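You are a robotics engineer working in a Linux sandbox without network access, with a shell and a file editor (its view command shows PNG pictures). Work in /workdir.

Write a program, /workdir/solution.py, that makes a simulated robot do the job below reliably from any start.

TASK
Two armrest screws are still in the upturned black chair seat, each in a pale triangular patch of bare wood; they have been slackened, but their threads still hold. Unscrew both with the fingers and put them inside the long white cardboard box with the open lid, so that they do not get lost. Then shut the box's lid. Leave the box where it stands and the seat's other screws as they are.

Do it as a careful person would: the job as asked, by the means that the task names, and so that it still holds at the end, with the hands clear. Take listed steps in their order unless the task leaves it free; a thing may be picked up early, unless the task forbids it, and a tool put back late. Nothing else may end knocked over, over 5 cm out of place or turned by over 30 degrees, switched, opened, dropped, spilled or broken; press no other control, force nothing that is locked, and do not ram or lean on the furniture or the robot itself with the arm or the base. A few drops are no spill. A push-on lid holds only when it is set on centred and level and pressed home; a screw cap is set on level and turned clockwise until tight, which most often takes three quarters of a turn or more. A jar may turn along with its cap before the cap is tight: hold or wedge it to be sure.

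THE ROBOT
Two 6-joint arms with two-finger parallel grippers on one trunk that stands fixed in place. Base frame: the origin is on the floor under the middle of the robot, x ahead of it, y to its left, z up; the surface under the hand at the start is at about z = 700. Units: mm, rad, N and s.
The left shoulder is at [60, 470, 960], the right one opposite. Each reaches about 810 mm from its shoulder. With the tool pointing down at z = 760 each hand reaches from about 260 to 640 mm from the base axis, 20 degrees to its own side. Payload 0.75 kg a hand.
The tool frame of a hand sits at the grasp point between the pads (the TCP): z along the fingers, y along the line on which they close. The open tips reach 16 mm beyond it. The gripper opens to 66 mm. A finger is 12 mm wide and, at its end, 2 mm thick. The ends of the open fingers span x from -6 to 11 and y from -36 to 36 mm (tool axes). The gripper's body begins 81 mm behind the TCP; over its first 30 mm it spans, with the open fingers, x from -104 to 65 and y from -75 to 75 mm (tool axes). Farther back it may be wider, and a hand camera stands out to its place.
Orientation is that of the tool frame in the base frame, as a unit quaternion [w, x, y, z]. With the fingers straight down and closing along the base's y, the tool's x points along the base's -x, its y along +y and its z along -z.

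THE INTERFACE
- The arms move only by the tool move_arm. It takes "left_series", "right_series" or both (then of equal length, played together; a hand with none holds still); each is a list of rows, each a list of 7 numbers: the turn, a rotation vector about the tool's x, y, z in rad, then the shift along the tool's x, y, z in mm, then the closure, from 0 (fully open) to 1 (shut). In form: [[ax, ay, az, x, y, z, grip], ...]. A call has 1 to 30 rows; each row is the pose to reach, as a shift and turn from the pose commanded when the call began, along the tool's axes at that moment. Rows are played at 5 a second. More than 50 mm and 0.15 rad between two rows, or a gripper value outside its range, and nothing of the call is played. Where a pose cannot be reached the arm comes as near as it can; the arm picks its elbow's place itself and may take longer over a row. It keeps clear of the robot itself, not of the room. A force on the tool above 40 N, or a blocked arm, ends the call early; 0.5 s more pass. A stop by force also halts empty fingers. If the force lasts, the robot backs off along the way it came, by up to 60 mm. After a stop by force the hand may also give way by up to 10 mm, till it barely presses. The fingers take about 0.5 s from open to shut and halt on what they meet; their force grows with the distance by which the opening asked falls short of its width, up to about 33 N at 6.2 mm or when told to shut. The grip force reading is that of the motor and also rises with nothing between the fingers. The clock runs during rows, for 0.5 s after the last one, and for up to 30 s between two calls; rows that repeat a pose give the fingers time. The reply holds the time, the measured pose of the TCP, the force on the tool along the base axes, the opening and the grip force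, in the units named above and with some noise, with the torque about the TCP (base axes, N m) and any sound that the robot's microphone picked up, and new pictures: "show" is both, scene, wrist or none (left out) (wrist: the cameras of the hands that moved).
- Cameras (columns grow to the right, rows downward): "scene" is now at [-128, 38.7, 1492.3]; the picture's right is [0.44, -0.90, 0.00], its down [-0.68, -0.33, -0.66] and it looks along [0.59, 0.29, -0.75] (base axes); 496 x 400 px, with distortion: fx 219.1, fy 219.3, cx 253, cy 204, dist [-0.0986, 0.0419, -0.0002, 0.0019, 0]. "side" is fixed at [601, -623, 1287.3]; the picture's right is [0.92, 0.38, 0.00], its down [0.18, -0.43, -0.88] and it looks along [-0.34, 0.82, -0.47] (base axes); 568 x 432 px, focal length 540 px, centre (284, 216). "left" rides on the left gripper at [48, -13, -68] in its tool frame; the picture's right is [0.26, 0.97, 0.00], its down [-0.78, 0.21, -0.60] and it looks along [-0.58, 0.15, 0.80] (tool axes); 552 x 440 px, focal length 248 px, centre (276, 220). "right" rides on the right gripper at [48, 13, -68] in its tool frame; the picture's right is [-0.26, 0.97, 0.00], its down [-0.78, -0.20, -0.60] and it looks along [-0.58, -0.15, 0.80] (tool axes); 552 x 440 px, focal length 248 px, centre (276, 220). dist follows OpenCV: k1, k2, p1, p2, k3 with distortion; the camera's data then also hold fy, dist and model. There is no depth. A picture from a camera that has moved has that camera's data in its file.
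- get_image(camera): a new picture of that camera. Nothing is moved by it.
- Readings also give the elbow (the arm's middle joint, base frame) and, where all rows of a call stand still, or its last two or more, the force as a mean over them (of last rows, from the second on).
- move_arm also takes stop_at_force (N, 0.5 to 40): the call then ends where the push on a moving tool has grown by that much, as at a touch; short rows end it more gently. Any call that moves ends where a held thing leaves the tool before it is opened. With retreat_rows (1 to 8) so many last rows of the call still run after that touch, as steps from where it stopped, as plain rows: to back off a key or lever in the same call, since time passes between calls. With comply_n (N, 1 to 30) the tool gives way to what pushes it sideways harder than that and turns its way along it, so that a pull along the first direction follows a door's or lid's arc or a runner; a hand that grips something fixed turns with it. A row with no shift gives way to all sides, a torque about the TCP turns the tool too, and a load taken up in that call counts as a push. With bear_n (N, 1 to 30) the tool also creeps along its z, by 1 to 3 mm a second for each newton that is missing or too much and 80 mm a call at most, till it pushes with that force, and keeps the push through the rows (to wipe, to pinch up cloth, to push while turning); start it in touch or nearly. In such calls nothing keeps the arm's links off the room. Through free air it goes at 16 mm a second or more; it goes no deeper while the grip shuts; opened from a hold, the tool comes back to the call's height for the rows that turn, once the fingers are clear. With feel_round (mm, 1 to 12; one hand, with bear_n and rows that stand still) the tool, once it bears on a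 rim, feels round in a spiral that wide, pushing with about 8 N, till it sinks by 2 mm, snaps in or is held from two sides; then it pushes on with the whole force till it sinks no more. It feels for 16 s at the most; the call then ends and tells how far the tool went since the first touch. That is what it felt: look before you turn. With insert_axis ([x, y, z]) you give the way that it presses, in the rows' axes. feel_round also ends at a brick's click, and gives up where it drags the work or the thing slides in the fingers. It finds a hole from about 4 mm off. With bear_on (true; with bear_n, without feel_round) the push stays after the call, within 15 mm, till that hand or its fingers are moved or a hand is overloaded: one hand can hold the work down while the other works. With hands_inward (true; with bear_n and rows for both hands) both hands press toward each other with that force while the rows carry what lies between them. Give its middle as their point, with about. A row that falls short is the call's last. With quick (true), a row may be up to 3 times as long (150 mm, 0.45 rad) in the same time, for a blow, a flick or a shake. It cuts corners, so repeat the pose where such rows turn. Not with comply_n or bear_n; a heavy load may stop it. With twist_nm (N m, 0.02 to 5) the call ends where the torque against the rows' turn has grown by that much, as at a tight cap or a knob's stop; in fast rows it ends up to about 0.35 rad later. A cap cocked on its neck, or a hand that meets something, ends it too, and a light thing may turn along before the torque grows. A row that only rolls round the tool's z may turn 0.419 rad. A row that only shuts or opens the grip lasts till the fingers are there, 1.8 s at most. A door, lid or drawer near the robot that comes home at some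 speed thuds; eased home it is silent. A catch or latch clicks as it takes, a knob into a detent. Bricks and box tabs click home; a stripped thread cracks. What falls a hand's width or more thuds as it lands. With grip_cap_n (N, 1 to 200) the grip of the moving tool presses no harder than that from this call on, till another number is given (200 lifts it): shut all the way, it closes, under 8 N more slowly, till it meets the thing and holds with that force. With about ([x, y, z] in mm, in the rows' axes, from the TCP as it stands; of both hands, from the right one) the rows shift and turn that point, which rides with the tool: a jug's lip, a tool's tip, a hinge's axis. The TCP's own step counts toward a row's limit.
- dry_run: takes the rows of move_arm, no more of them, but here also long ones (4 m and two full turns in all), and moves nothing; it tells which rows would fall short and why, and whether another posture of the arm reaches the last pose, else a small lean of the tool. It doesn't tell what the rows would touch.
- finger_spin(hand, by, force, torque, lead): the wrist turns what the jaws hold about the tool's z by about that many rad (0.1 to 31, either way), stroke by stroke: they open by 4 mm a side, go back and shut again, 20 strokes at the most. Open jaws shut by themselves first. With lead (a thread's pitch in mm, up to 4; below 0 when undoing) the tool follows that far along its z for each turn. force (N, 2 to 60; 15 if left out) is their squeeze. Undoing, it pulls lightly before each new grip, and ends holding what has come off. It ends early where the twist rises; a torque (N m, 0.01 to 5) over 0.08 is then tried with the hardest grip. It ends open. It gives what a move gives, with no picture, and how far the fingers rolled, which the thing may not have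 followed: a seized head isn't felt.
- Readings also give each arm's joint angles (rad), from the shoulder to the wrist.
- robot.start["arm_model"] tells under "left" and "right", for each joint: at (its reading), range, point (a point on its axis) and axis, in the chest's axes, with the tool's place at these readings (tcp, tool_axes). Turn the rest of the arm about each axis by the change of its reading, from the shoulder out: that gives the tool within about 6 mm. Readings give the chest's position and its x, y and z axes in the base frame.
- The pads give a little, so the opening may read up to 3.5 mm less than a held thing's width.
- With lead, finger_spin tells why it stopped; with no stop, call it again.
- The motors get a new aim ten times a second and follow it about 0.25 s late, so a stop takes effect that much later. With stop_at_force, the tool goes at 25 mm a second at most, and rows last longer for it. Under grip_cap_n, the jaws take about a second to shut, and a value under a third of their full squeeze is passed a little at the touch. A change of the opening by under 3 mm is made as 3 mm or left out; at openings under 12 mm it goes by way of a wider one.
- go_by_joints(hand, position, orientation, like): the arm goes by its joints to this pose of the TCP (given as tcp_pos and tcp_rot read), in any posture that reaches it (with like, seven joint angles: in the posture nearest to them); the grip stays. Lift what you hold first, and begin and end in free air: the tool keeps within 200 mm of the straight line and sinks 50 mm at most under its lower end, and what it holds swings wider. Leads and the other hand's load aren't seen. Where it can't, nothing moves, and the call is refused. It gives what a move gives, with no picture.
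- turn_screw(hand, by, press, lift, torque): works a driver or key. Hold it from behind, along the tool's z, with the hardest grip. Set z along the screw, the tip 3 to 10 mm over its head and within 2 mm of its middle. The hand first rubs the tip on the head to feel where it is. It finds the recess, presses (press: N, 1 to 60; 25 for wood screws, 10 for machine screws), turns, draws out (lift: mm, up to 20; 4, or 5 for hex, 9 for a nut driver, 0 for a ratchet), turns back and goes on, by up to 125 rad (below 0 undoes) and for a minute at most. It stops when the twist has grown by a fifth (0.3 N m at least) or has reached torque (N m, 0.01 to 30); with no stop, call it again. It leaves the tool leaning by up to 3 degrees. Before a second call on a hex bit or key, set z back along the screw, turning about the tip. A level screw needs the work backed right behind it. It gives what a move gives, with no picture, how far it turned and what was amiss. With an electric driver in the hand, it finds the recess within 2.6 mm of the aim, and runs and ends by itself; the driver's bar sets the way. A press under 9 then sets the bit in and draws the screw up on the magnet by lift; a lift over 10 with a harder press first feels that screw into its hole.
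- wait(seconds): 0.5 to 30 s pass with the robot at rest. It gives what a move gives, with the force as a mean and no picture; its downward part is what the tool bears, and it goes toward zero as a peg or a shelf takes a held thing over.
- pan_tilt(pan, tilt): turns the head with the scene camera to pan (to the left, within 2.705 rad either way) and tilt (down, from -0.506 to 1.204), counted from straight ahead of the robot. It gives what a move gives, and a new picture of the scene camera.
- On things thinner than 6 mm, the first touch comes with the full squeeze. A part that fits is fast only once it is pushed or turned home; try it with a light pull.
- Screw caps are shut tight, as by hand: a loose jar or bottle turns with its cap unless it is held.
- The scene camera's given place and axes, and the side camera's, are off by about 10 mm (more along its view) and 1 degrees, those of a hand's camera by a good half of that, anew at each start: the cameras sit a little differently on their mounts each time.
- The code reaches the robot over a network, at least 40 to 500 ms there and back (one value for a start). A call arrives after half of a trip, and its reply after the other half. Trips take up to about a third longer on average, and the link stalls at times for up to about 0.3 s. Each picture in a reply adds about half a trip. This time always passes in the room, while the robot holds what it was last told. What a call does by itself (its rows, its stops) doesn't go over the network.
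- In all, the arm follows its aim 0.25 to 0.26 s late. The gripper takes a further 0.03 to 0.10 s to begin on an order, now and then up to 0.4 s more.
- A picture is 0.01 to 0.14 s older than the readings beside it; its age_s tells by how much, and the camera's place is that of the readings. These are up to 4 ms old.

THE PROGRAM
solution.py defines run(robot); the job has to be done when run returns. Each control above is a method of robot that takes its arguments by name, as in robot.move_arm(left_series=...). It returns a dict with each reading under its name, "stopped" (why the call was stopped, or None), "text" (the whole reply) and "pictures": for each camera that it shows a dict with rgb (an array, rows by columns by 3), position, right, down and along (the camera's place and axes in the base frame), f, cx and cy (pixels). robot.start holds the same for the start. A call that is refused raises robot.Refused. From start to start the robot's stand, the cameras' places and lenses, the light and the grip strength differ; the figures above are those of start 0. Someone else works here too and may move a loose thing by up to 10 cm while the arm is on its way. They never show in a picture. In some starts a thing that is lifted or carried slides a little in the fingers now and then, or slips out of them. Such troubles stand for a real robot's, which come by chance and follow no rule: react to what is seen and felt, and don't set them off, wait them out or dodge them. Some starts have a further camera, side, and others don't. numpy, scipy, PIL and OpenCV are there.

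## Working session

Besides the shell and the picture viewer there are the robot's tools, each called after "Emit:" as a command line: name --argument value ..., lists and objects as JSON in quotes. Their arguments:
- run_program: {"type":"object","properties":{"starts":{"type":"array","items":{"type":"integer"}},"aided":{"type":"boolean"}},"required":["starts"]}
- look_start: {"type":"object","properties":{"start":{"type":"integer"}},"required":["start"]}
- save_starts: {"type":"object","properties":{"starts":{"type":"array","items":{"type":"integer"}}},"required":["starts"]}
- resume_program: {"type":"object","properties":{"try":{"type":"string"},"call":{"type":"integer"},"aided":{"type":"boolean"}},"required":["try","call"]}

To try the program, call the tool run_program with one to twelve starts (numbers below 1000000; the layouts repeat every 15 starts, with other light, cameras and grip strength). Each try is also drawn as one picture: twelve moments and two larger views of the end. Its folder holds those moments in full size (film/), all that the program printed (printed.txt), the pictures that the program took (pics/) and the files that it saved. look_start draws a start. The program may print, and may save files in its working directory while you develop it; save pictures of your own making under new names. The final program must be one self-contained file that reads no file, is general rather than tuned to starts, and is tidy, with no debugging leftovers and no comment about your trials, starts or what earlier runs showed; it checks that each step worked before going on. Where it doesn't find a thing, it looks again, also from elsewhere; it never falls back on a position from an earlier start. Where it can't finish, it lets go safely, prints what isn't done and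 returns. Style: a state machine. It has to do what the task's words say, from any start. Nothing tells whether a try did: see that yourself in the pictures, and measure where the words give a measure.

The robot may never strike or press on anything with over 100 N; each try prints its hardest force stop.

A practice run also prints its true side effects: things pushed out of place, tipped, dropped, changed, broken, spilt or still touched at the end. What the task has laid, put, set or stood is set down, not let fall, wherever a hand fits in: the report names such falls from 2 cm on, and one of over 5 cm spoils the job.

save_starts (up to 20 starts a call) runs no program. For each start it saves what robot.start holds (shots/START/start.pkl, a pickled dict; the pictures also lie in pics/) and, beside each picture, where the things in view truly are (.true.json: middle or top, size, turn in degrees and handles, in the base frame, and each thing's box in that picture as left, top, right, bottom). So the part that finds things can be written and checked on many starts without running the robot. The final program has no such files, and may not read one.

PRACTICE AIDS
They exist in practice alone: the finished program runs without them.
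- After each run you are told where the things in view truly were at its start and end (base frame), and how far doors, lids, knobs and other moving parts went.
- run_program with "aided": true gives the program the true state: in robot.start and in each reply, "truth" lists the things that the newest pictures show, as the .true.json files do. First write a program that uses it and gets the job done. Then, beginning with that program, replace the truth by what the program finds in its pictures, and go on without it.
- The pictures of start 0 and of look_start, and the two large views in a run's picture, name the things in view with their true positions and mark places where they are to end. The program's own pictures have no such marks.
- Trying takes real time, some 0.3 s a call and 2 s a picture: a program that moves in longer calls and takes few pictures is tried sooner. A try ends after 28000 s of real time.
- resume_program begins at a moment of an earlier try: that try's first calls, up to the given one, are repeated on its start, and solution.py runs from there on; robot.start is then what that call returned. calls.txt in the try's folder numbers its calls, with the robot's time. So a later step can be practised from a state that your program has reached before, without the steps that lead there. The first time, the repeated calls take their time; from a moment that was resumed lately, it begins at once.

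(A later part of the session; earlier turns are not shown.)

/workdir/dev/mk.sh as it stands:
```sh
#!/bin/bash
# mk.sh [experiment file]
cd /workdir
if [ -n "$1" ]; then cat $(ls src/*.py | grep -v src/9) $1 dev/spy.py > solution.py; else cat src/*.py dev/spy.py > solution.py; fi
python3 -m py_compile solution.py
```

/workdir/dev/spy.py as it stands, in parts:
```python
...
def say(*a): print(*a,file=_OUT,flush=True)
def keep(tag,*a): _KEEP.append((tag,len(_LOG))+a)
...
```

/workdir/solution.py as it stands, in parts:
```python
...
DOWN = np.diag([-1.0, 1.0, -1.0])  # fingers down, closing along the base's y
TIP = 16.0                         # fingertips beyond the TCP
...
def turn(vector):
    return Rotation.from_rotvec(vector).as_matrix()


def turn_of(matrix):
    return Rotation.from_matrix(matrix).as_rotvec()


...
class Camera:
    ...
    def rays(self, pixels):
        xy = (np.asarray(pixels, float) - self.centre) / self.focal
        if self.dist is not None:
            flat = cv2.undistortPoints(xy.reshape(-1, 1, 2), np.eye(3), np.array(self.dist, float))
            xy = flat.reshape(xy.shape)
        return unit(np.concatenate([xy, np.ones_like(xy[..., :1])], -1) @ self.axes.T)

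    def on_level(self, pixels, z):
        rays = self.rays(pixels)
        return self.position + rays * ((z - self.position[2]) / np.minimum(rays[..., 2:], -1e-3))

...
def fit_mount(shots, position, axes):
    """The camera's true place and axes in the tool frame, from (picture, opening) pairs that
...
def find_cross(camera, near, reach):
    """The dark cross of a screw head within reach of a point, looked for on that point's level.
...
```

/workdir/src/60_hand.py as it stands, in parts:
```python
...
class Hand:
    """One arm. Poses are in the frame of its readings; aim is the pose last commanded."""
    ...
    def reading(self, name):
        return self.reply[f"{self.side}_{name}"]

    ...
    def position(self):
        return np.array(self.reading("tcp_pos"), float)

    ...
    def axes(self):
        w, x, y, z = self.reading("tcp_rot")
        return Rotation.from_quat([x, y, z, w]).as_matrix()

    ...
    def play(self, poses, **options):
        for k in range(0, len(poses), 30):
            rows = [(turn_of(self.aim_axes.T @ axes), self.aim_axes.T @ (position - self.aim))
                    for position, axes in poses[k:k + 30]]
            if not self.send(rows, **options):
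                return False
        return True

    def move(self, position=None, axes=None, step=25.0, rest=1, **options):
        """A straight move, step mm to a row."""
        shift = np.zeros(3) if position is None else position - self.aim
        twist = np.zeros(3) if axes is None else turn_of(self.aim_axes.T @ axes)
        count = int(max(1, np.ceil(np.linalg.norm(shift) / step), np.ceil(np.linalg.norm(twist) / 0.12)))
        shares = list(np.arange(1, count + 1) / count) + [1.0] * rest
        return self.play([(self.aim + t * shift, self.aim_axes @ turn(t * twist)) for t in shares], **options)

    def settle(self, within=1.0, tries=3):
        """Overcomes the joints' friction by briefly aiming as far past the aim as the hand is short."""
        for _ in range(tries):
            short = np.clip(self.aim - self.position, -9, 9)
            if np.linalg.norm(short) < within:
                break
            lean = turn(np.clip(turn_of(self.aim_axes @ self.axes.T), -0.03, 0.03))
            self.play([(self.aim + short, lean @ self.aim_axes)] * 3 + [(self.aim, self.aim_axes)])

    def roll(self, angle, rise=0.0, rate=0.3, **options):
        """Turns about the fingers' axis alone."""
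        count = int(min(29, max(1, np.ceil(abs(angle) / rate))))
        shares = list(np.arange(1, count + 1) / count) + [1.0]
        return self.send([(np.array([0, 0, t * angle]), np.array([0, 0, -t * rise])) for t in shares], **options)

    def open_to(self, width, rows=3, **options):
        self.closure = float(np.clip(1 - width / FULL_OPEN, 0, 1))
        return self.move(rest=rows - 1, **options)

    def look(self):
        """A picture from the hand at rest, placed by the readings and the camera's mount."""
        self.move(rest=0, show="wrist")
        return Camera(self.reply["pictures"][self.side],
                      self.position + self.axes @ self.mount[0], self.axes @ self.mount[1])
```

```bash
cd /workdir; head -n 14 runs/006_start0/out.txt | cut -c1-250; python3 - <<'E'
import pickle
L=pickle.load(open('/workdir/runs/006_start0/log.pkl','rb'))
for i in (2,3,4): print(L[i][2]['left_joint angles'],L[i][2]['left_tcp_rot'], L[i][2]['left_elbow'])
E
```

```text
  #1 3s move<_run_code<_run_module_as_main r [302.4, -325.8, 1049.2] F[11  8  7] w65.9 f0 q0.54 
  #2 6s move<_run_code<_run_module_as_main l [342.8, -27.9, 957.3] F[-4  8  0] w65.9 f0 q1.05 
  #3 7s move<open_to<_run_code l [342.4, -28.3, 956.9] F[-4  7  2] w65.9 f0 q1.05 
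  #4 8s move<look<_run_code l [342.4, -28.3, 957.0] F[-3  6  1] w65.9 f0 q1.05 
  #5 10s move<open_to<_run_code l [342.3, -28.4, 957.0] F[-2  6  1] w39.9 f0 q1.05 
  #6 11s move<look<_run_code l [342.3, -28.6, 957.4] F[-3  4  2] w39.9 f0 q1.05 
[ 33.4 -15.  -58.4]
  #7 15s move<_run_code<_run_module_as_main l [286.2, 320.4, 944.7] F[ 13 -10   1] w39.9 f0 q0.58 
  #8 17s move<_run_code<_run_module_as_main l [288.9, 321.0, 851.3] F[ 2 -1  8] w39.9 f0 q0.58 
  #9 18s settle<_run_code<_run_module_as_main l [285.6, 321.5, 843.2] F[10 -8 -6] w39.9 f0 q0.58 
  #10 20s settle<_run_code<_run_module_as_main l [286.6, 319.4, 844.5] F[10 -8 -7] w39.9 f0 q0.58 
  #11 21s settle<_run_code<_run_module_as_main l [286.9, 319.4, 845.0] F[ 9 -7 -6] w39.9 f0 q0.58 
  #12 22s roll<_run_code<_run_module_as_main l [286.5, 320.1, 844.8] F[ 8 -7 -7] w39.9 f0 q0.58 
  #13 23s move<look<_run_code l [286.4, 320.3, 844.7] F[ 8 -8 -7] w39.9 f0 q0.58 
[1.054, 1.021, 0.0, 0.239, -0.002, 1.88, 1.052] [0.001, 0.0, 1.0, 0.0] [202.1, 220.0, 1065.9]
[1.056, 1.028, 0.0, 0.229, -0.002, 1.885, 1.052] [0.001, 0.001, 1.0, 0.0] [202.0, 219.9, 1064.1]
[1.056, 1.028, 0.0, 0.229, -0.002, 1.885, 1.052] [0.001, 0.001, 1.0, 0.0] [202.0, 219.9, 1064.1]
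```

```bash
cd /workdir
python3 - <<'E'
p='src/60_hand.py'; s=open(p).read()
old=s[s.index("    def settle("):s.index("    def roll(")]
new='''    def settle(self, within=1.0, tries=4):
        """Overcomes the joints' friction by briefly aiming as far past the aim as the hand is short."""
        goal, goal_axes = self.aim, self.aim_axes
        for attempt in range(tries):
            short = np.clip(goal - self.position, -9, 9)
            if np.linalg.norm(short) < within:
                break
            lean = turn(np.clip(turn_of(goal_axes @ self.axes.T), -0.03, 0.03))
            lasting = 0.5 * short if attempt else 0.0
            if not self.play([(goal + short, lean @ goal_axes)] * 3 + [(goal + lasting, goal_axes)]):
                break
            self.aim = goal

'''
open(p,'w').write(s.replace(old,new))
E
cat > dev/e6.py <<'E'
def tri(obs):
    Am=0;b=0
    for c,px in obs:
        d=c.rays(px); P=np.eye(3)-np.outer(d,d); Am=Am+P; b=b+P@c.position
    return np.linalg.solve(Am,b)
def scr(L): return [(t['centre'],t['yaw'],t['tilt']) for t in L.reply['truth'] if t['name'] in('armrest screw','chair seat')]
def run(robot):
    T=robot.start['truth']
    sh=np.array([t for t in T if t['name']=='long white box'][0]['centre'])-[350,-80,742]
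    L,R=Hand(robot,'left'),Hand(robot,'right')
    R.move(np.array([300,-330,1050.]),DOWN)
    robot.pan_tilt(pan=0.2,tilt=0.9)
    L.move(np.array([300,0,950.])+sh,DOWN)
    L.open_to(40); shots=[(L.look().picture,L.width)]
    L.mount=fit_mount(shots,*L.mount); say(L.mount[0])
    for n,y in enumerate((195,310)):
        H=np.array([286.8,y,772])+sh
        L.move(np.r_[L.aim[:2],930],DOWN)
        L.move(H+[0,0,160]); L.open_to(40)
        if n==0:
            for d,a in (([0,0,0],0),([0,120,0],0),([60,60,-40],0),([0,60,-40],0.8),([0,60,-40],-0.8)):
                L.move(H+[0,0,160]+d,DOWN@turn([0,0,a]),rest=2); keep('survey',L.look())
        L.move(H+[0,0,60],DOWN); L.settle(2)
        obs=[]
        for a in (0,1.5,-3):
            L.roll(a); c=L.look(); px,an,sc=find_cross(c,H,25); obs.append((c,px))
        H=tri(obs); say('head',H)
        L.open_to(26); L.roll(L.wrist+2.9)
        L.move(H+[0,0,22],step=10); L.settle()
        c=L.look(); px,an,sc=find_cross(c,H,10); H=c.on_level(px,H[2])
        for it in range(3):
            L.move(H+[0,0,5],step=4); L.settle()
            c=L.look(); px,an,sc=find_cross(c,H,8); H=c.on_level(px,H[2]); say('see',H,np.degrees(an),sc,'off',H-L.position)
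            if np.linalg.norm((H-L.position)[:2])<1.2: break
        L.open_to(0,rows=5,grip_cap_n=25)
        for j in range(8):
            if j: L.roll(-.8,rise=.1)
            a0=L.aim.copy(); z0=L.position[2]; c=L.look(); keep('down',c)
            rise=[]
            for dz in (6,10):
                L.move(a0+[0,0,dz],step=4,rest=2); rise.append(L.position[2]-z0)
            c=L.look(); keep('up',c); say('pull',j*.8,np.array(rise),L.reading('force'),scr(L))
            if [t for t in L.reply['truth'] if t['name']=='armrest screw' and abs(t['centre'][1]-H[1])<20][0]['centre'][2]>764.5 and rise[-1]>3: break
            L.move(a0,step=5,rest=2); L.settle(1.5,1)
        L.move(a0+[0,0,35],step=5); L.look(); say(scr(L))
        L.move(np.r_[L.aim[:2],900]); L.roll(L.wrist-.6)
        D=np.array([285+25*n,-76,900.])+sh+(0 if sh[0] else np.array([-10*n,0,-10]))
        L.move(D+[0,60,0],DOWN,step=15); L.settle(3); keep('box',L.look())
        L.move(D+[0,0,-40],DOWN,step=10); L.settle(3); keep('box',L.look())
        for z in (800,760,735):
            L.move(np.r_[D[:2],z],step=8); L.settle(2); keep('box',L.look()); say('z',z,scr(L))
        robot.get_image(camera='side')
        L.open_to(24); L.look(); say(scr(L))
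        L.move(np.r_[D[:2],860],step=10); L.look(); say(scr(L))
        L.move(D+[0,60,20])
    hinge=np.array([350,-22.5,784])+sh
    phi=np.radians(35)
    z=np.array([0,-np.sin(phi),-np.cos(phi)]); x=np.array([0,-np.cos(phi),np.sin(phi)]); ax=np.c_[x,np.cross(z,x),z]
    L.move(hinge+[0,150,160],ax); L.open_to(40)
    tip=lambda th,r=95: hinge+r*np.array([0,-np.cos(np.radians(th)),np.sin(np.radians(th))])-z*TIP
    L.move(tip(170)-z*60); L.settle(3); L.look()
    L.move(tip(170),step=8); L.settle(3); L.look(); robot.get_image(camera='side')
    for th in (150,130,110,90,70,50,30,15,5):
        L.move(tip(th+10),step=8,rest=0); L.move(tip(th),step=8); L.look()
        say(th,[(t['centre'],t.get('now'),t.get('yaw')) for t in L.reply['truth'] if 'box' in t['name']])
    L.move(L.aim+[0,30,100]); L.look(); robot.wait(seconds=3); L.look()
    say([(t['centre'],t.get('now')) for t in L.reply['truth'] if 'box' in t['name']])
E
dev/mk.sh dev/e6.py
```

```text
(no output)
```

Emit:
run_program --starts '[0,9]' --aided true

```text
start 0: the program crashed; ended at 269 s after 168 calls; force stops 0; side effects: none; picture: runs/007_start0/film.png
truly, at the start (base frame, mm): chair seat middle [463.0, 246.0, 728.0], turned -90.0 degrees; long white box lid middle [350.0, 29.0, 814.0], turned to 150.0 degrees (shut 0.0, open 150.0); armrest screw middle [287.0, 195.0, 762.0], turned -90.0 degrees; armrest screw middle [287.0, 310.0, 762.0], turned -90.0 degrees; plate screw middle [393.0, 160.0, 750.0], turned -90.0 degrees; plate screw middle [393.0, 365.0, 750.0], turned -90.0 degrees; long white box middle [350.0, -80.0, 742.0], turned 0.0 degrees; plate screw middle [535.0, 160.0, 750.0], turned -90.0 degrees; plate screw middle [535.0, 365.0, 750.0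], turned -90.0 degrees
truly, at the end (base frame, mm): chair seat middle [463.0, 246.0, 728.0], turned -90.0 degrees; long white box lid middle [350.0, -84.0, 785.0], turned to -0.0 degrees (shut 0.0, open 150.0); long white box middle [350.0, -82.0, 742.0], turned 0.0 degrees; corner screw middle [299.0, 76.0, 750.0], turned -90.0 degrees; plate screw middle [535.0, 160.0, 750.0], turned -90.0 degrees
truly, parts that move: long white box lid turns from 0 (shut) to 150 (open) degrees: 150 at the start, -0 to 150 on the way, -0 at the end; tilt lock lever slides from 0 (shut) to 20 (open) mm: 0 at the start, 0 to 0 on the way, 0 at the end
Traceback (most recent call last):
  File "solution.py", line 403, in run
    _pk.dump(_LOG,open('log.pkl','wb')); _pk.dump(_KEEP,open('keep.pkl','wb'))
                                         ~~~~~~~~^^^^^^^^^^^^^^^^^^^^^^^^^^^^^
_pickle.PicklingError: Can't pickle <class '<run_path>.Camera'>: import of module '<run_path>' failed

start 9: the program crashed; ended at 321 s after 172 calls; force stops 0; side effects: none; picture: runs/007_start9/film.png
truly, at the start (base frame, mm): chair seat middle [513.0, 346.0, 728.0], turned -90.0 degrees; long white box lid middle [400.0, 129.0, 814.0], turned to 150.0 degrees (shut 0.0, open 150.0); plate screw middle [443.0, 465.0, 750.0], turned -90.0 degrees; armrest screw middle [337.0, 410.0, 762.0], turned -90.0 degrees; armrest screw middle [337.0, 295.0, 762.0], turned -90.0 degrees; plate screw middle [443.0, 260.0, 750.0], turned -90.0 degrees; plate screw middle [585.0, 465.0, 750.0], turned -90.0 degrees; long white box middle [400.0, 20.0, 742.0], turned 0.0 degrees; plate screw middle [585.0, 260.0, 750.0], turned -90.0 degrees; tilt lock lever middle [616.0,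 644.0, 721.0], slid to 0.0 (shut 0.0, open 20.0)
truly, at the end (base frame, mm): chair seat middle [512.0, 346.0, 728.0], turned -90.0 degrees; long white box lid middle [400.0, 17.0, 785.0], turned to -0.0 degrees (shut 0.0, open 150.0); long white box middle [400.0, 19.0, 742.0], turned 0.0 degrees; armrest screw middle [358.0, 26.0, 714.0], turned 105.0 degrees; armrest screw middle [331.0, 28.0, 714.0], turned 110.0 degrees; corner screw middle [349.0, 177.0, 750.0], turned -90.0 degrees; plate screw middle [442.0, 260.0, 750.0], turned -90.0 degrees; plate screw middle [584.0, 260.0, 750.0], turned -90.0 degrees
truly, parts that move: long white box lid turns from 0 (shut) to 150 (open) degrees: 150 at the start, -0 to 150 on the way, -0 at the end; tilt lock lever slides from 0 (shut) to 20 (open) mm: 0 at the start, 0 to 0 on the way, 0 at the end
Traceback (most recent call last):
  File "solution.py", line 403, in run
    _pk.dump(_LOG,open('log.pkl','wb')); _pk.dump(_KEEP,open('keep.pkl','wb'))
                                         ~~~~~~~~^^^^^^^^^^^^^^^^^^^^^^^^^^^^^
_pickle.PicklingError: Can't pickle <class '<run_path>.Camera'>: import of module '<run_path>' failed
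```

```bash
cd /workdir; ls; ls src dev runs
```

```text
__pycache__
cams.py
dev
m.png
m_left.png
m_right.png
m_scene.png
m_side.png
pics
runs
shots
solution.py
src
start0
summ.py
dev:
common.py
e1.py
e2.py
e3.py
e4.py
e5.py
e6.py
fingerfit.pkl
fingerfit.py
lib0.py
lib1.py
mk.sh
mont.py
mounts.pkl
pnp0.py
spy.py
t1.py
t2.py

runs:
002_start0
003_start0
004_start0
004_start1
004_start10
004_start14
004_start2
004_start3
004_start4
004_start5
004_start6
004_start7
004_start8
004_start9
005_start0
005_start14
005_start3
005_start9
006_start0
006_start14
007_start0
007_start9

src:
10_base.py
20_fingers.py
30_cross.py
60_hand.py
```

```bash
cd /workdir; cat src/10_base.py src/20_fingers.py src/30_cross.py src/60_hand.py
```

```text
"""Unscrew the two armrest screws by hand, lay them in the white box and shut its lid."""
import cv2
import numpy as np
from scipy.ndimage import gaussian_filter, map_coordinates
from scipy.optimize import least_squares
from scipy.spatial.transform import Rotation

UP = np.array([0.0, 0.0, 1.0])
DOWN = np.diag([-1.0, 1.0, -1.0])  # fingers down, closing along the base's y
TIP = 16.0                         # fingertips beyond the TCP
FULL_OPEN = 66.0


def turn(vector):
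    return Rotation.from_rotvec(vector).as_matrix()


def turn_of(matrix):
    return Rotation.from_matrix(matrix).as_rotvec()


def unit(vector):
    return vector / np.linalg.norm(vector, axis=-1, keepdims=True)


def wrap(angle, period=2 * np.pi):
    return (angle + period / 2) % period - period / 2


def sample(image, pixels):
    """Values of a one-channel image at pixel coordinates (pixel middles at 0.5)."""
    return map_coordinates(image, [pixels[..., 1] - 0.5, pixels[..., 0] - 0.5], order=1, mode="nearest")


class Camera:
    """A picture with the place and axes (columns: right, down, along) it was taken from."""

    def __init__(self, picture, position=None, axes=None):
        self.picture = picture
        self.rgb = np.asarray(picture["rgb"])
        self.position = np.array(picture["position"], float) if position is None else position
        self.axes = np.array([picture[k] for k in ("right", "down", "along")], float).T if axes is None else axes
        self.focal = np.array([picture["f"], picture.get("fy") or picture["f"]])
        self.centre = np.array([picture["cx"], picture["cy"]])
        self.dist = picture.get("dist")

    def project(self, points):
        local = (points - self.position) @ self.axes
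        xy = local[..., :2] / np.maximum(local[..., 2:], 1e-3)
        if self.dist is not None:
            k1, k2, p1, p2, k3 = self.dist
            x, y = xy[..., 0], xy[..., 1]
            r2 = x * x + y * y
            radial = 1 + r2 * (k1 + r2 * (k2 + r2 * k3))
            xy = np.stack([x * radial + 2 * p1 * x * y + p2 * (r2 + 2 * x * x),
                           y * radial + 2 * p2 * x * y + p1 * (r2 + 2 * y * y)], -1)
        return xy * self.focal + self.centre

    def rays(self, pixels):
        xy = (np.asarray(pixels, float) - self.centre) / self.focal
        if self.dist is not None:
            flat = cv2.undistortPoints(xy.reshape(-1, 1, 2), np.eye(3), np.array(self.dist, float))
            xy = flat.reshape(xy.shape)
        return unit(np.concatenate([xy, np.ones_like(xy[..., :1])], -1) @ self.axes.T)

    def on_level(self, pixels, z):
        rays = self.rays(pixels)
        return self.position + rays * ((z - self.position[2]) / np.minimum(rays[..., 2:], -1e-3))

    def sees(self, pixels, margin=2):
        size = np.array(self.rgb.shape[1::-1])
        return np.all((pixels > margin) & (pixels < size - margin), axis=-1)

    def grey(self, blur=0.6):
        return gaussian_filter(self.rgb.astype(np.float32).mean(2), blur)


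class Plan:
    """A level square of the room, as a grid on which pictures are laid out from above."""

    def __init__(self, middle, reach, step):
        self.middle, self.step = np.array(middle, float), step
        self.half = int(round(reach / step))
        index = np.arange(2 * self.half + 1)
        self.grid = self.point(np.stack(np.meshgrid(index, index), -1))

    def point(self, cells):
        xy = (np.asarray(cells, float) - self.half) * self.step
        return self.middle + np.concatenate([xy, np.zeros_like(xy[..., :1])], -1)

    def cell(self, points):
        return (np.asarray(points)[..., :2] - self.middle[:2]) / self.step + self.half

    def lay(self, camera, image):
        pixels = np.clip(camera.project(self.grid), -50, 5000).astype(np.float32) - 0.5
        return cv2.remap(image, pixels[..., 0], pixels[..., 1], cv2.INTER_LINEAR)


# ---------------------------------------------------------------- the hand camera's mount

# Outline of a fingertip as the hand camera sees it (tool x, distance from the pad's face, tool z).
FINGER_OUTLINES = {-1: [[13.9, 14.8, -14], [7.9, 1.8, TIP], [7.9, 0, TIP], [-2.1, 0, TIP], [-13.1, 3.0, -14]],
                   1: [[14.0, 14.1, -14], [7.8, 1.4, TIP], [7.8, 0, TIP], [-2.0, 0, TIP], [-13.3, 3.2, -14]]}


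def finger_outline(width):
    """Points on both fingers' outlines in the tool frame, the way each runs there, and its side."""
    points, ways, sides = [], [], []
    for side, outline in FINGER_OUTLINES.items():
        corners = np.array(outline)
        corners[:, 1] = side * (corners[:, 1] + width / 2)
        for k, count, first, last in ((0, 14, 0.0, 0.94), (2, 5, 0.2, 0.8), (3, 14, 0.06, 1.0)):
            way = corners[k + 1] - corners[k]
            points += [corners[k] + t * way for t in np.linspace(first, last, count)]
            ways += [unit(way)] * count
            sides += [side] * count
    return np.array(points), np.array(ways), np.array(sides)


def edge_normals(camera, points, ways):
    """Pixels of points on straight edges, and the edges' normals in the picture."""
    pixels = camera.project(points)
    along = unit(camera.project(points + 0.5 * ways) - pixels)
    return pixels, np.stack([along[..., 1], -along[..., 0]], -1)


def snap_to_edge(grey, pixels, normals, reach, signed=True):
    """The strongest step (to brighter, if signed) along each normal, and its strength."""
    steps = np.arange(-reach - 2, reach + 2.01, 0.25)
    values = sample(grey, pixels[:, None] + steps[None, :, None] * normals[:, None])
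    rise = values[:, 8:] - values[:, :-8]
    rise = rise if signed else abs(rise)
    best = rise[:, 4:-4].argmax(1) + 4
    near = np.take_along_axis(rise, best[:, None] + np.arange(-4, 5), 1)
    weight = np.clip(near - 0.4 * near[:, 4:5], 0, None) + 1e-6
    offset = steps[4:-4][best] + (weight * np.arange(-4, 5) * 0.25).sum(1) / weight.sum(1)
    return pixels + offset[:, None] * normals, near[:, 4]


def fit_mount(shots, position, axes):
    """The camera's true place and axes in the tool frame, from (picture, opening) pairs that
    show the dark fingers before something bright. None if the fingers aren't made out."""
    shifts = np.stack(np.meshgrid(*[np.arange(-27, 27.1, 1.5)] * 3), -1).reshape(-1, 3)
    score, data = 0, []
    for picture, width in shots:
        camera = Camera(picture, position, axes)
        grey = camera.grey()
        points, ways, sides = finger_outline(width)
        near = points[:, 2] > 4
        outward = (edge_normals(camera, points, ways)[1] * -sides[:, None])[near]
        pixels = camera.project(points[near][None] - shifts[:, None])
        score = score + (sample(grey, pixels + 4 * outward) - sample(grey, pixels - 4 * outward)).sum(1)
        data.append((picture, grey, points, ways, sides))

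    def placed(picture, x):
        return Camera(picture, position + x[:3], turn(x[3:]) @ axes)

    x = np.r_[shifts[score.argmax()], 0, 0, 0]
    for reach in (9, 5, 3, 2):
        seen = []
        for picture, grey, points, ways, sides in data:
            pixels, normals = edge_normals(placed(picture, x), points, ways)
            edges, strength = snap_to_edge(grey, pixels, normals * -sides[:, None], reach)
            good = strength > 20
            seen.append((picture, points[good], ways[good], edges[good]))

        def misfit(x):
            parts = []
            for picture, points, ways, edges in seen:
                pixels, normals = edge_normals(placed(picture, x), points, ways)
                parts.append(((edges - pixels) * normals).sum(1) / 0.3)
            return np.concatenate(parts + [x[:3] / 20, x[3:] / 0.008])

        fit = least_squares(misfit, x, loss="soft_l1", x_scale=[1, 1, 1, 0.01, 0.01, 0.01])
        x = fit.x
    agreeing = (abs(fit.fun[:-6]) < 2).sum() / sum(len(d[2]) for d in data)
    return (position + x[:3], turn(x[3:]) @ axes) if agreeing > 0.55 else None


def find_cross(camera, near, reach):
    """The dark cross of a screw head within reach of a point, looked for on that point's level.
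    Returns its pixel, its angle (of period 90 degrees) and its contrast."""
    plan = Plan(near, reach + 5, 0.25)
    image = np.log(plan.lay(camera, camera.grey(0.3)) + 12)
    image = cv2.GaussianBlur(image, (0, 0), 1.0)
    rim = int(5 / plan.step)
    size = image.shape[0] - 2 * rim

    def shifted(radius, angle):
        x, y = rim + np.array([np.cos(angle), np.sin(angle)]) * radius / plan.step
        return cv2.warpAffine(image, np.array([[1, 0, x], [0, 1, y]]), (size, size),
                              flags=cv2.INTER_LINEAR | cv2.WARP_INVERSE_MAP)

    angles = np.arange(12) * np.pi / 24
    strict, smooth = [], []
    for angle in angles:
        quarters = angle + np.arange(4) * np.pi / 2
        arms = np.array([(shifted(1.0, a) + shifted(1.9, a)) / 2 for a in quarters])
        gaps = np.array([(shifted(2.4, a + np.pi / 4) + shifted(3.3, a + np.pi / 4)) / 2 for a in quarters])
        beside = np.minimum(gaps, np.roll(gaps, 1, 0))
        strict.append(np.minimum((beside - arms).min(0), gaps.min(0) - shifted(0, 0)))
        smooth.append(gaps.mean(0) - arms.mean(0))
    score = np.array(strict) + 0.3 * np.minimum(smooth, 2 * np.array(strict))
    k, row, col = np.unravel_index(score.argmax(), score.shape)
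    rows, cols = slice(max(row - 3, 0), row + 4), slice(max(col - 3, 0), col + 4)
    local = np.array(smooth)[:, rows, cols]
    weight = np.clip(local - 0.85 * local.max(), 0, None) + 1e-9
    index = np.mgrid[rows.start:rows.start + local.shape[1], cols.start:cols.start + local.shape[2]]
    row_col = (index * weight.sum(0)).sum((1, 2)) / weight.sum()
    angle = np.angle((weight.sum((1, 2)) * np.exp(4j * angles)).sum()) / 4
    return camera.project(plan.point(row_col[::-1] + rim)), angle, float(strict[k][row, col])


# ---------------------------------------------------------------- moving a hand

class Trouble(Exception):
    """A step did not work out."""


class Hand:
    """One arm. Poses are in the frame of its readings; aim is the pose last commanded."""

    def __init__(self, robot, side):
        self.robot, self.side, self.reply = robot, side, robot.start
        self.aim, self.aim_axes = self.position, self.axes
        self.closure = 0.0
        camera = Camera(robot.start["pictures"][side])
        self.mount = (self.axes.T @ (camera.position - self.position), self.axes.T @ camera.axes)

    def reading(self, name):
        return self.reply[f"{self.side}_{name}"]

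    @property
    def position(self):
        return np.array(self.reading("tcp_pos"), float)

    @property
    def axes(self):
        w, x, y, z = self.reading("tcp_rot")
        return Rotation.from_quat([x, y, z, w]).as_matrix()

    @property
    def width(self):
        return self.reading("grip_width")

    @property
    def wrist(self):
        return self.reading("joint angles")[-1]

    def send(self, rows, **options):
        """Plays rows of (turn, shift) from the aim. False if the call ended early."""
        series = [[*map(float, w), *map(float, d), self.closure] for w, d in rows]
        self.reply = self.robot.move_arm(**{f"{self.side}_series": series}, **options)
        if self.reply["stopped"]:
            self.aim, self.aim_axes = self.position, self.axes
            return False
        w, d = rows[-1]
        self.aim, self.aim_axes = self.aim + self.aim_axes @ d, self.aim_axes @ turn(w)
        return True

    def play(self, poses, **options):
        for k in range(0, len(poses), 30):
            rows = [(turn_of(self.aim_axes.T @ axes), self.aim_axes.T @ (position - self.aim))
                    for position, axes in poses[k:k + 30]]
            if not self.send(rows, **options):
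                return False
        return True

    def move(self, position=None, axes=None, step=25.0, rest=1, **options):
        """A straight move, step mm to a row."""
        shift = np.zeros(3) if position is None else position - self.aim
        twist = np.zeros(3) if axes is None else turn_of(self.aim_axes.T @ axes)
        count = int(max(1, np.ceil(np.linalg.norm(shift) / step), np.ceil(np.linalg.norm(twist) / 0.12)))
        shares = list(np.arange(1, count + 1) / count) + [1.0] * rest
        return self.play([(self.aim + t * shift, self.aim_axes @ turn(t * twist)) for t in shares], **options)

    def settle(self, within=1.0, tries=4):
        """Overcomes the joints' friction by briefly aiming as far past the aim as the hand is short."""
        goal, goal_axes = self.aim, self.aim_axes
        for attempt in range(tries):
            short = np.clip(goal - self.position, -9, 9)
            if np.linalg.norm(short) < within:
                break
            lean = turn(np.clip(turn_of(goal_axes @ self.axes.T), -0.03, 0.03))
            lasting = 0.5 * short if attempt else 0.0
            if not self.play([(goal + short, lean @ goal_axes)] * 3 + [(goal + lasting, goal_axes)]):
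                break
            self.aim = goal

    def roll(self, angle, rise=0.0, rate=0.3, **options):
        """Turns about the fingers' axis alone."""
        count = int(min(29, max(1, np.ceil(abs(angle) / rate))))
        shares = list(np.arange(1, count + 1) / count) + [1.0]
        return self.send([(np.array([0, 0, t * angle]), np.array([0, 0, -t * rise])) for t in shares], **options)

    def open_to(self, width, rows=3, **options):
        self.closure = float(np.clip(1 - width / FULL_OPEN, 0, 1))
        return self.move(rest=rows - 1, **options)

    def look(self):
        """A picture from the hand at rest, placed by the readings and the camera's mount."""
        self.move(rest=0, show="wrist")
        return Camera(self.reply["pictures"][self.side],
                      self.position + self.axes @ self.mount[0], self.axes @ self.mount[1])
```

```bash
cd /workdir; cat dev/e6.py dev/spy.py dev/mk.sh dev/common.py
```

```text
def tri(obs):
    Am=0;b=0
    for c,px in obs:
        d=c.rays(px); P=np.eye(3)-np.outer(d,d); Am=Am+P; b=b+P@c.position
    return np.linalg.solve(Am,b)
def scr(L): return [(t['centre'],t['yaw'],t['tilt']) for t in L.reply['truth'] if t['name'] in('armrest screw','chair seat')]
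def run(robot):
    T=robot.start['truth']
    sh=np.array([t for t in T if t['name']=='long white box'][0]['centre'])-[350,-80,742]
    L,R=Hand(robot,'left'),Hand(robot,'right')
    R.move(np.array([300,-330,1050.]),DOWN)
    robot.pan_tilt(pan=0.2,tilt=0.9)
    L.move(np.array([300,0,950.])+sh,DOWN)
    L.open_to(40); shots=[(L.look().picture,L.width)]
    L.mount=fit_mount(shots,*L.mount); say(L.mount[0])
    for n,y in enumerate((195,310)):
        H=np.array([286.8,y,772])+sh
        L.move(np.r_[L.aim[:2],930],DOWN)
        L.move(H+[0,0,160]); L.open_to(40)
        if n==0:
            for d,a in (([0,0,0],0),([0,120,0],0),([60,60,-40],0),([0,60,-40],0.8),([0,60,-40],-0.8)):
                L.move(H+[0,0,160]+d,DOWN@turn([0,0,a]),rest=2); keep('survey',L.look())
        L.move(H+[0,0,60],DOWN); L.settle(2)
        obs=[]
        for a in (0,1.5,-3):
            L.roll(a); c=L.look(); px,an,sc=find_cross(c,H,25); obs.append((c,px))
        H=tri(obs); say('head',H)
        L.open_to(26); L.roll(L.wrist+2.9)
        L.move(H+[0,0,22],step=10); L.settle()
        c=L.look(); px,an,sc=find_cross(c,H,10); H=c.on_level(px,H[2])
        for it in range(3):
            L.move(H+[0,0,5],step=4); L.settle()
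            c=L.look(); px,an,sc=find_cross(c,H,8); H=c.on_level(px,H[2]); say('see',H,np.degrees(an),sc,'off',H-L.position)
            if np.linalg.norm((H-L.position)[:2])<1.2: break
        L.open_to(0,rows=5,grip_cap_n=25)
        for j in range(8):
            if j: L.roll(-.8,rise=.1)
            a0=L.aim.copy(); z0=L.position[2]; c=L.look(); keep('down',c)
            rise=[]
            for dz in (6,10):
                L.move(a0+[0,0,dz],step=4,rest=2); rise.append(L.position[2]-z0)
            c=L.look(); keep('up',c); say('pull',j*.8,np.array(rise),L.reading('force'),scr(L))
            if [t for t in L.reply['truth'] if t['name']=='armrest screw' and abs(t['centre'][1]-H[1])<20][0]['centre'][2]>764.5 and rise[-1]>3: break
            L.move(a0,step=5,rest=2); L.settle(1.5,1)
        L.move(a0+[0,0,35],step=5); L.look(); say(scr(L))
        L.move(np.r_[L.aim[:2],900]); L.roll(L.wrist-.6)
        D=np.array([285+25*n,-76,900.])+sh+(0 if sh[0] else np.array([-10*n,0,-10]))
        L.move(D+[0,60,0],DOWN,step=15); L.settle(3); keep('box',L.look())
        L.move(D+[0,0,-40],DOWN,step=10); L.settle(3); keep('box',L.look())
        for z in (800,760,735):
            L.move(np.r_[D[:2],z],step=8); L.settle(2); keep('box',L.look()); say('z',z,scr(L))
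        robot.get_image(camera='side')
        L.open_to(24); L.look(); say(scr(L))
        L.move(np.r_[D[:2],860],step=10); L.look(); say(scr(L))
        L.move(D+[0,60,20])
    hinge=np.array([350,-22.5,784])+sh
    phi=np.radians(35)
    z=np.array([0,-np.sin(phi),-np.cos(phi)]); x=np.array([0,-np.cos(phi),np.sin(phi)]); ax=np.c_[x,np.cross(z,x),z]
    L.move(hinge+[0,150,160],ax); L.open_to(40)
    tip=lambda th,r=95: hinge+r*np.array([0,-np.cos(np.radians(th)),np.sin(np.radians(th))])-z*TIP
    L.move(tip(170)-z*60); L.settle(3); L.look()
    L.move(tip(170),step=8); L.settle(3); L.look(); robot.get_image(camera='side')
    for th in (150,130,110,90,70,50,30,15,5):
        L.move(tip(th+10),step=8,rest=0); L.move(tip(th),step=8); L.look()
        say(th,[(t['centre'],t.get('now'),t.get('yaw')) for t in L.reply['truth'] if 'box' in t['name']])
    L.move(L.aim+[0,30,100]); L.look(); robot.wait(seconds=3); L.look()
    say([(t['centre'],t.get('now')) for t in L.reply['truth'] if 'box' in t['name']])
import pickle as _pk, sys as _sys, traceback as _tb
np.set_printoptions(precision=1,suppress=True,linewidth=200)
_OUT=open('out.txt','w'); _LOG=[]; _KEEP=[]
def say(*a): print(*a,file=_OUT,flush=True)
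def keep(tag,*a): _KEEP.append((tag,len(_LOG))+a)
class Spy:
    def __init__(s,robot): s._r=robot; s.start=robot.start; s.Refused=robot.Refused; _LOG.append(('start',{},robot.start))
    def __getattr__(s,n):
        f=getattr(s._r,n)
        def g(**kw):
            r=f(**kw); _LOG.append((n,kw,r))
            fr=_sys._getframe(1); names=[]
            while fr and len(names)<6:
                if fr.f_code.co_name not in('send','play','run','_run','<module>'): names.append(fr.f_code.co_name)
                if fr.f_code.co_name=='_run': break
                fr=fr.f_back
            h='right' if 'right_series' in kw else 'left'
            extra=[l for l in r['text'].split('\n') if not l.startswith(('left','right','chest','head','time_s'))] if isinstance(r,dict) else r
            if isinstance(r,dict) and h+'_tcp_pos' in r:
                say(f"  #{len(_LOG)-1} {r['time_s']:.0f}s {'<'.join(names[:3])} {h[0]} {r[h+'_tcp_pos']} F{np.round(r[h+'_force']).astype(int)} w{r[h+'_grip_width']} f{r[h+'_finger_force']:.0f} q{r[h+'_joint angles'][-1]:.2f}",extra or '')
            else: say(f"  #{len(_LOG)-1} {n}",str(extra)[:300])
            return r
        return g
_run=run
def run(robot):
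    try: _run(Spy(robot))
    except Exception:
        say(_tb.format_exc()); raise
    finally:
        _pk.dump(_LOG,open('log.pkl','wb')); _pk.dump(_KEEP,open('keep.pkl','wb'))
#!/bin/bash
# mk.sh [experiment file]
cd /workdir
if [ -n "$1" ]; then cat $(ls src/*.py | grep -v src/9) $1 dev/spy.py > solution.py; else cat src/*.py dev/spy.py > solution.py; fi
python3 -m py_compile solution.py
import glob,pickle,sys
src=''.join(open(f).read() for f in sorted(glob.glob('/workdir/src/*.py')))
exec(compile(src,'src','exec'))
np.set_printoptions(precision=2,suppress=True,linewidth=200)
def rot(q): return Rotation.from_quat([*q[1:],q[0]]).as_matrix()
def nominal(r):
    c=Camera(r['pictures']['left']); R=rot(r['left_tcp_rot']); return R.T@(c.position-r['left_tcp_pos']),R.T@c.axes
SHIFT=lambda L:np.array([t['centre'] for t in L[0][1]['truth'] if t['name']=='long white box'][0])-[350,-80,742]
```

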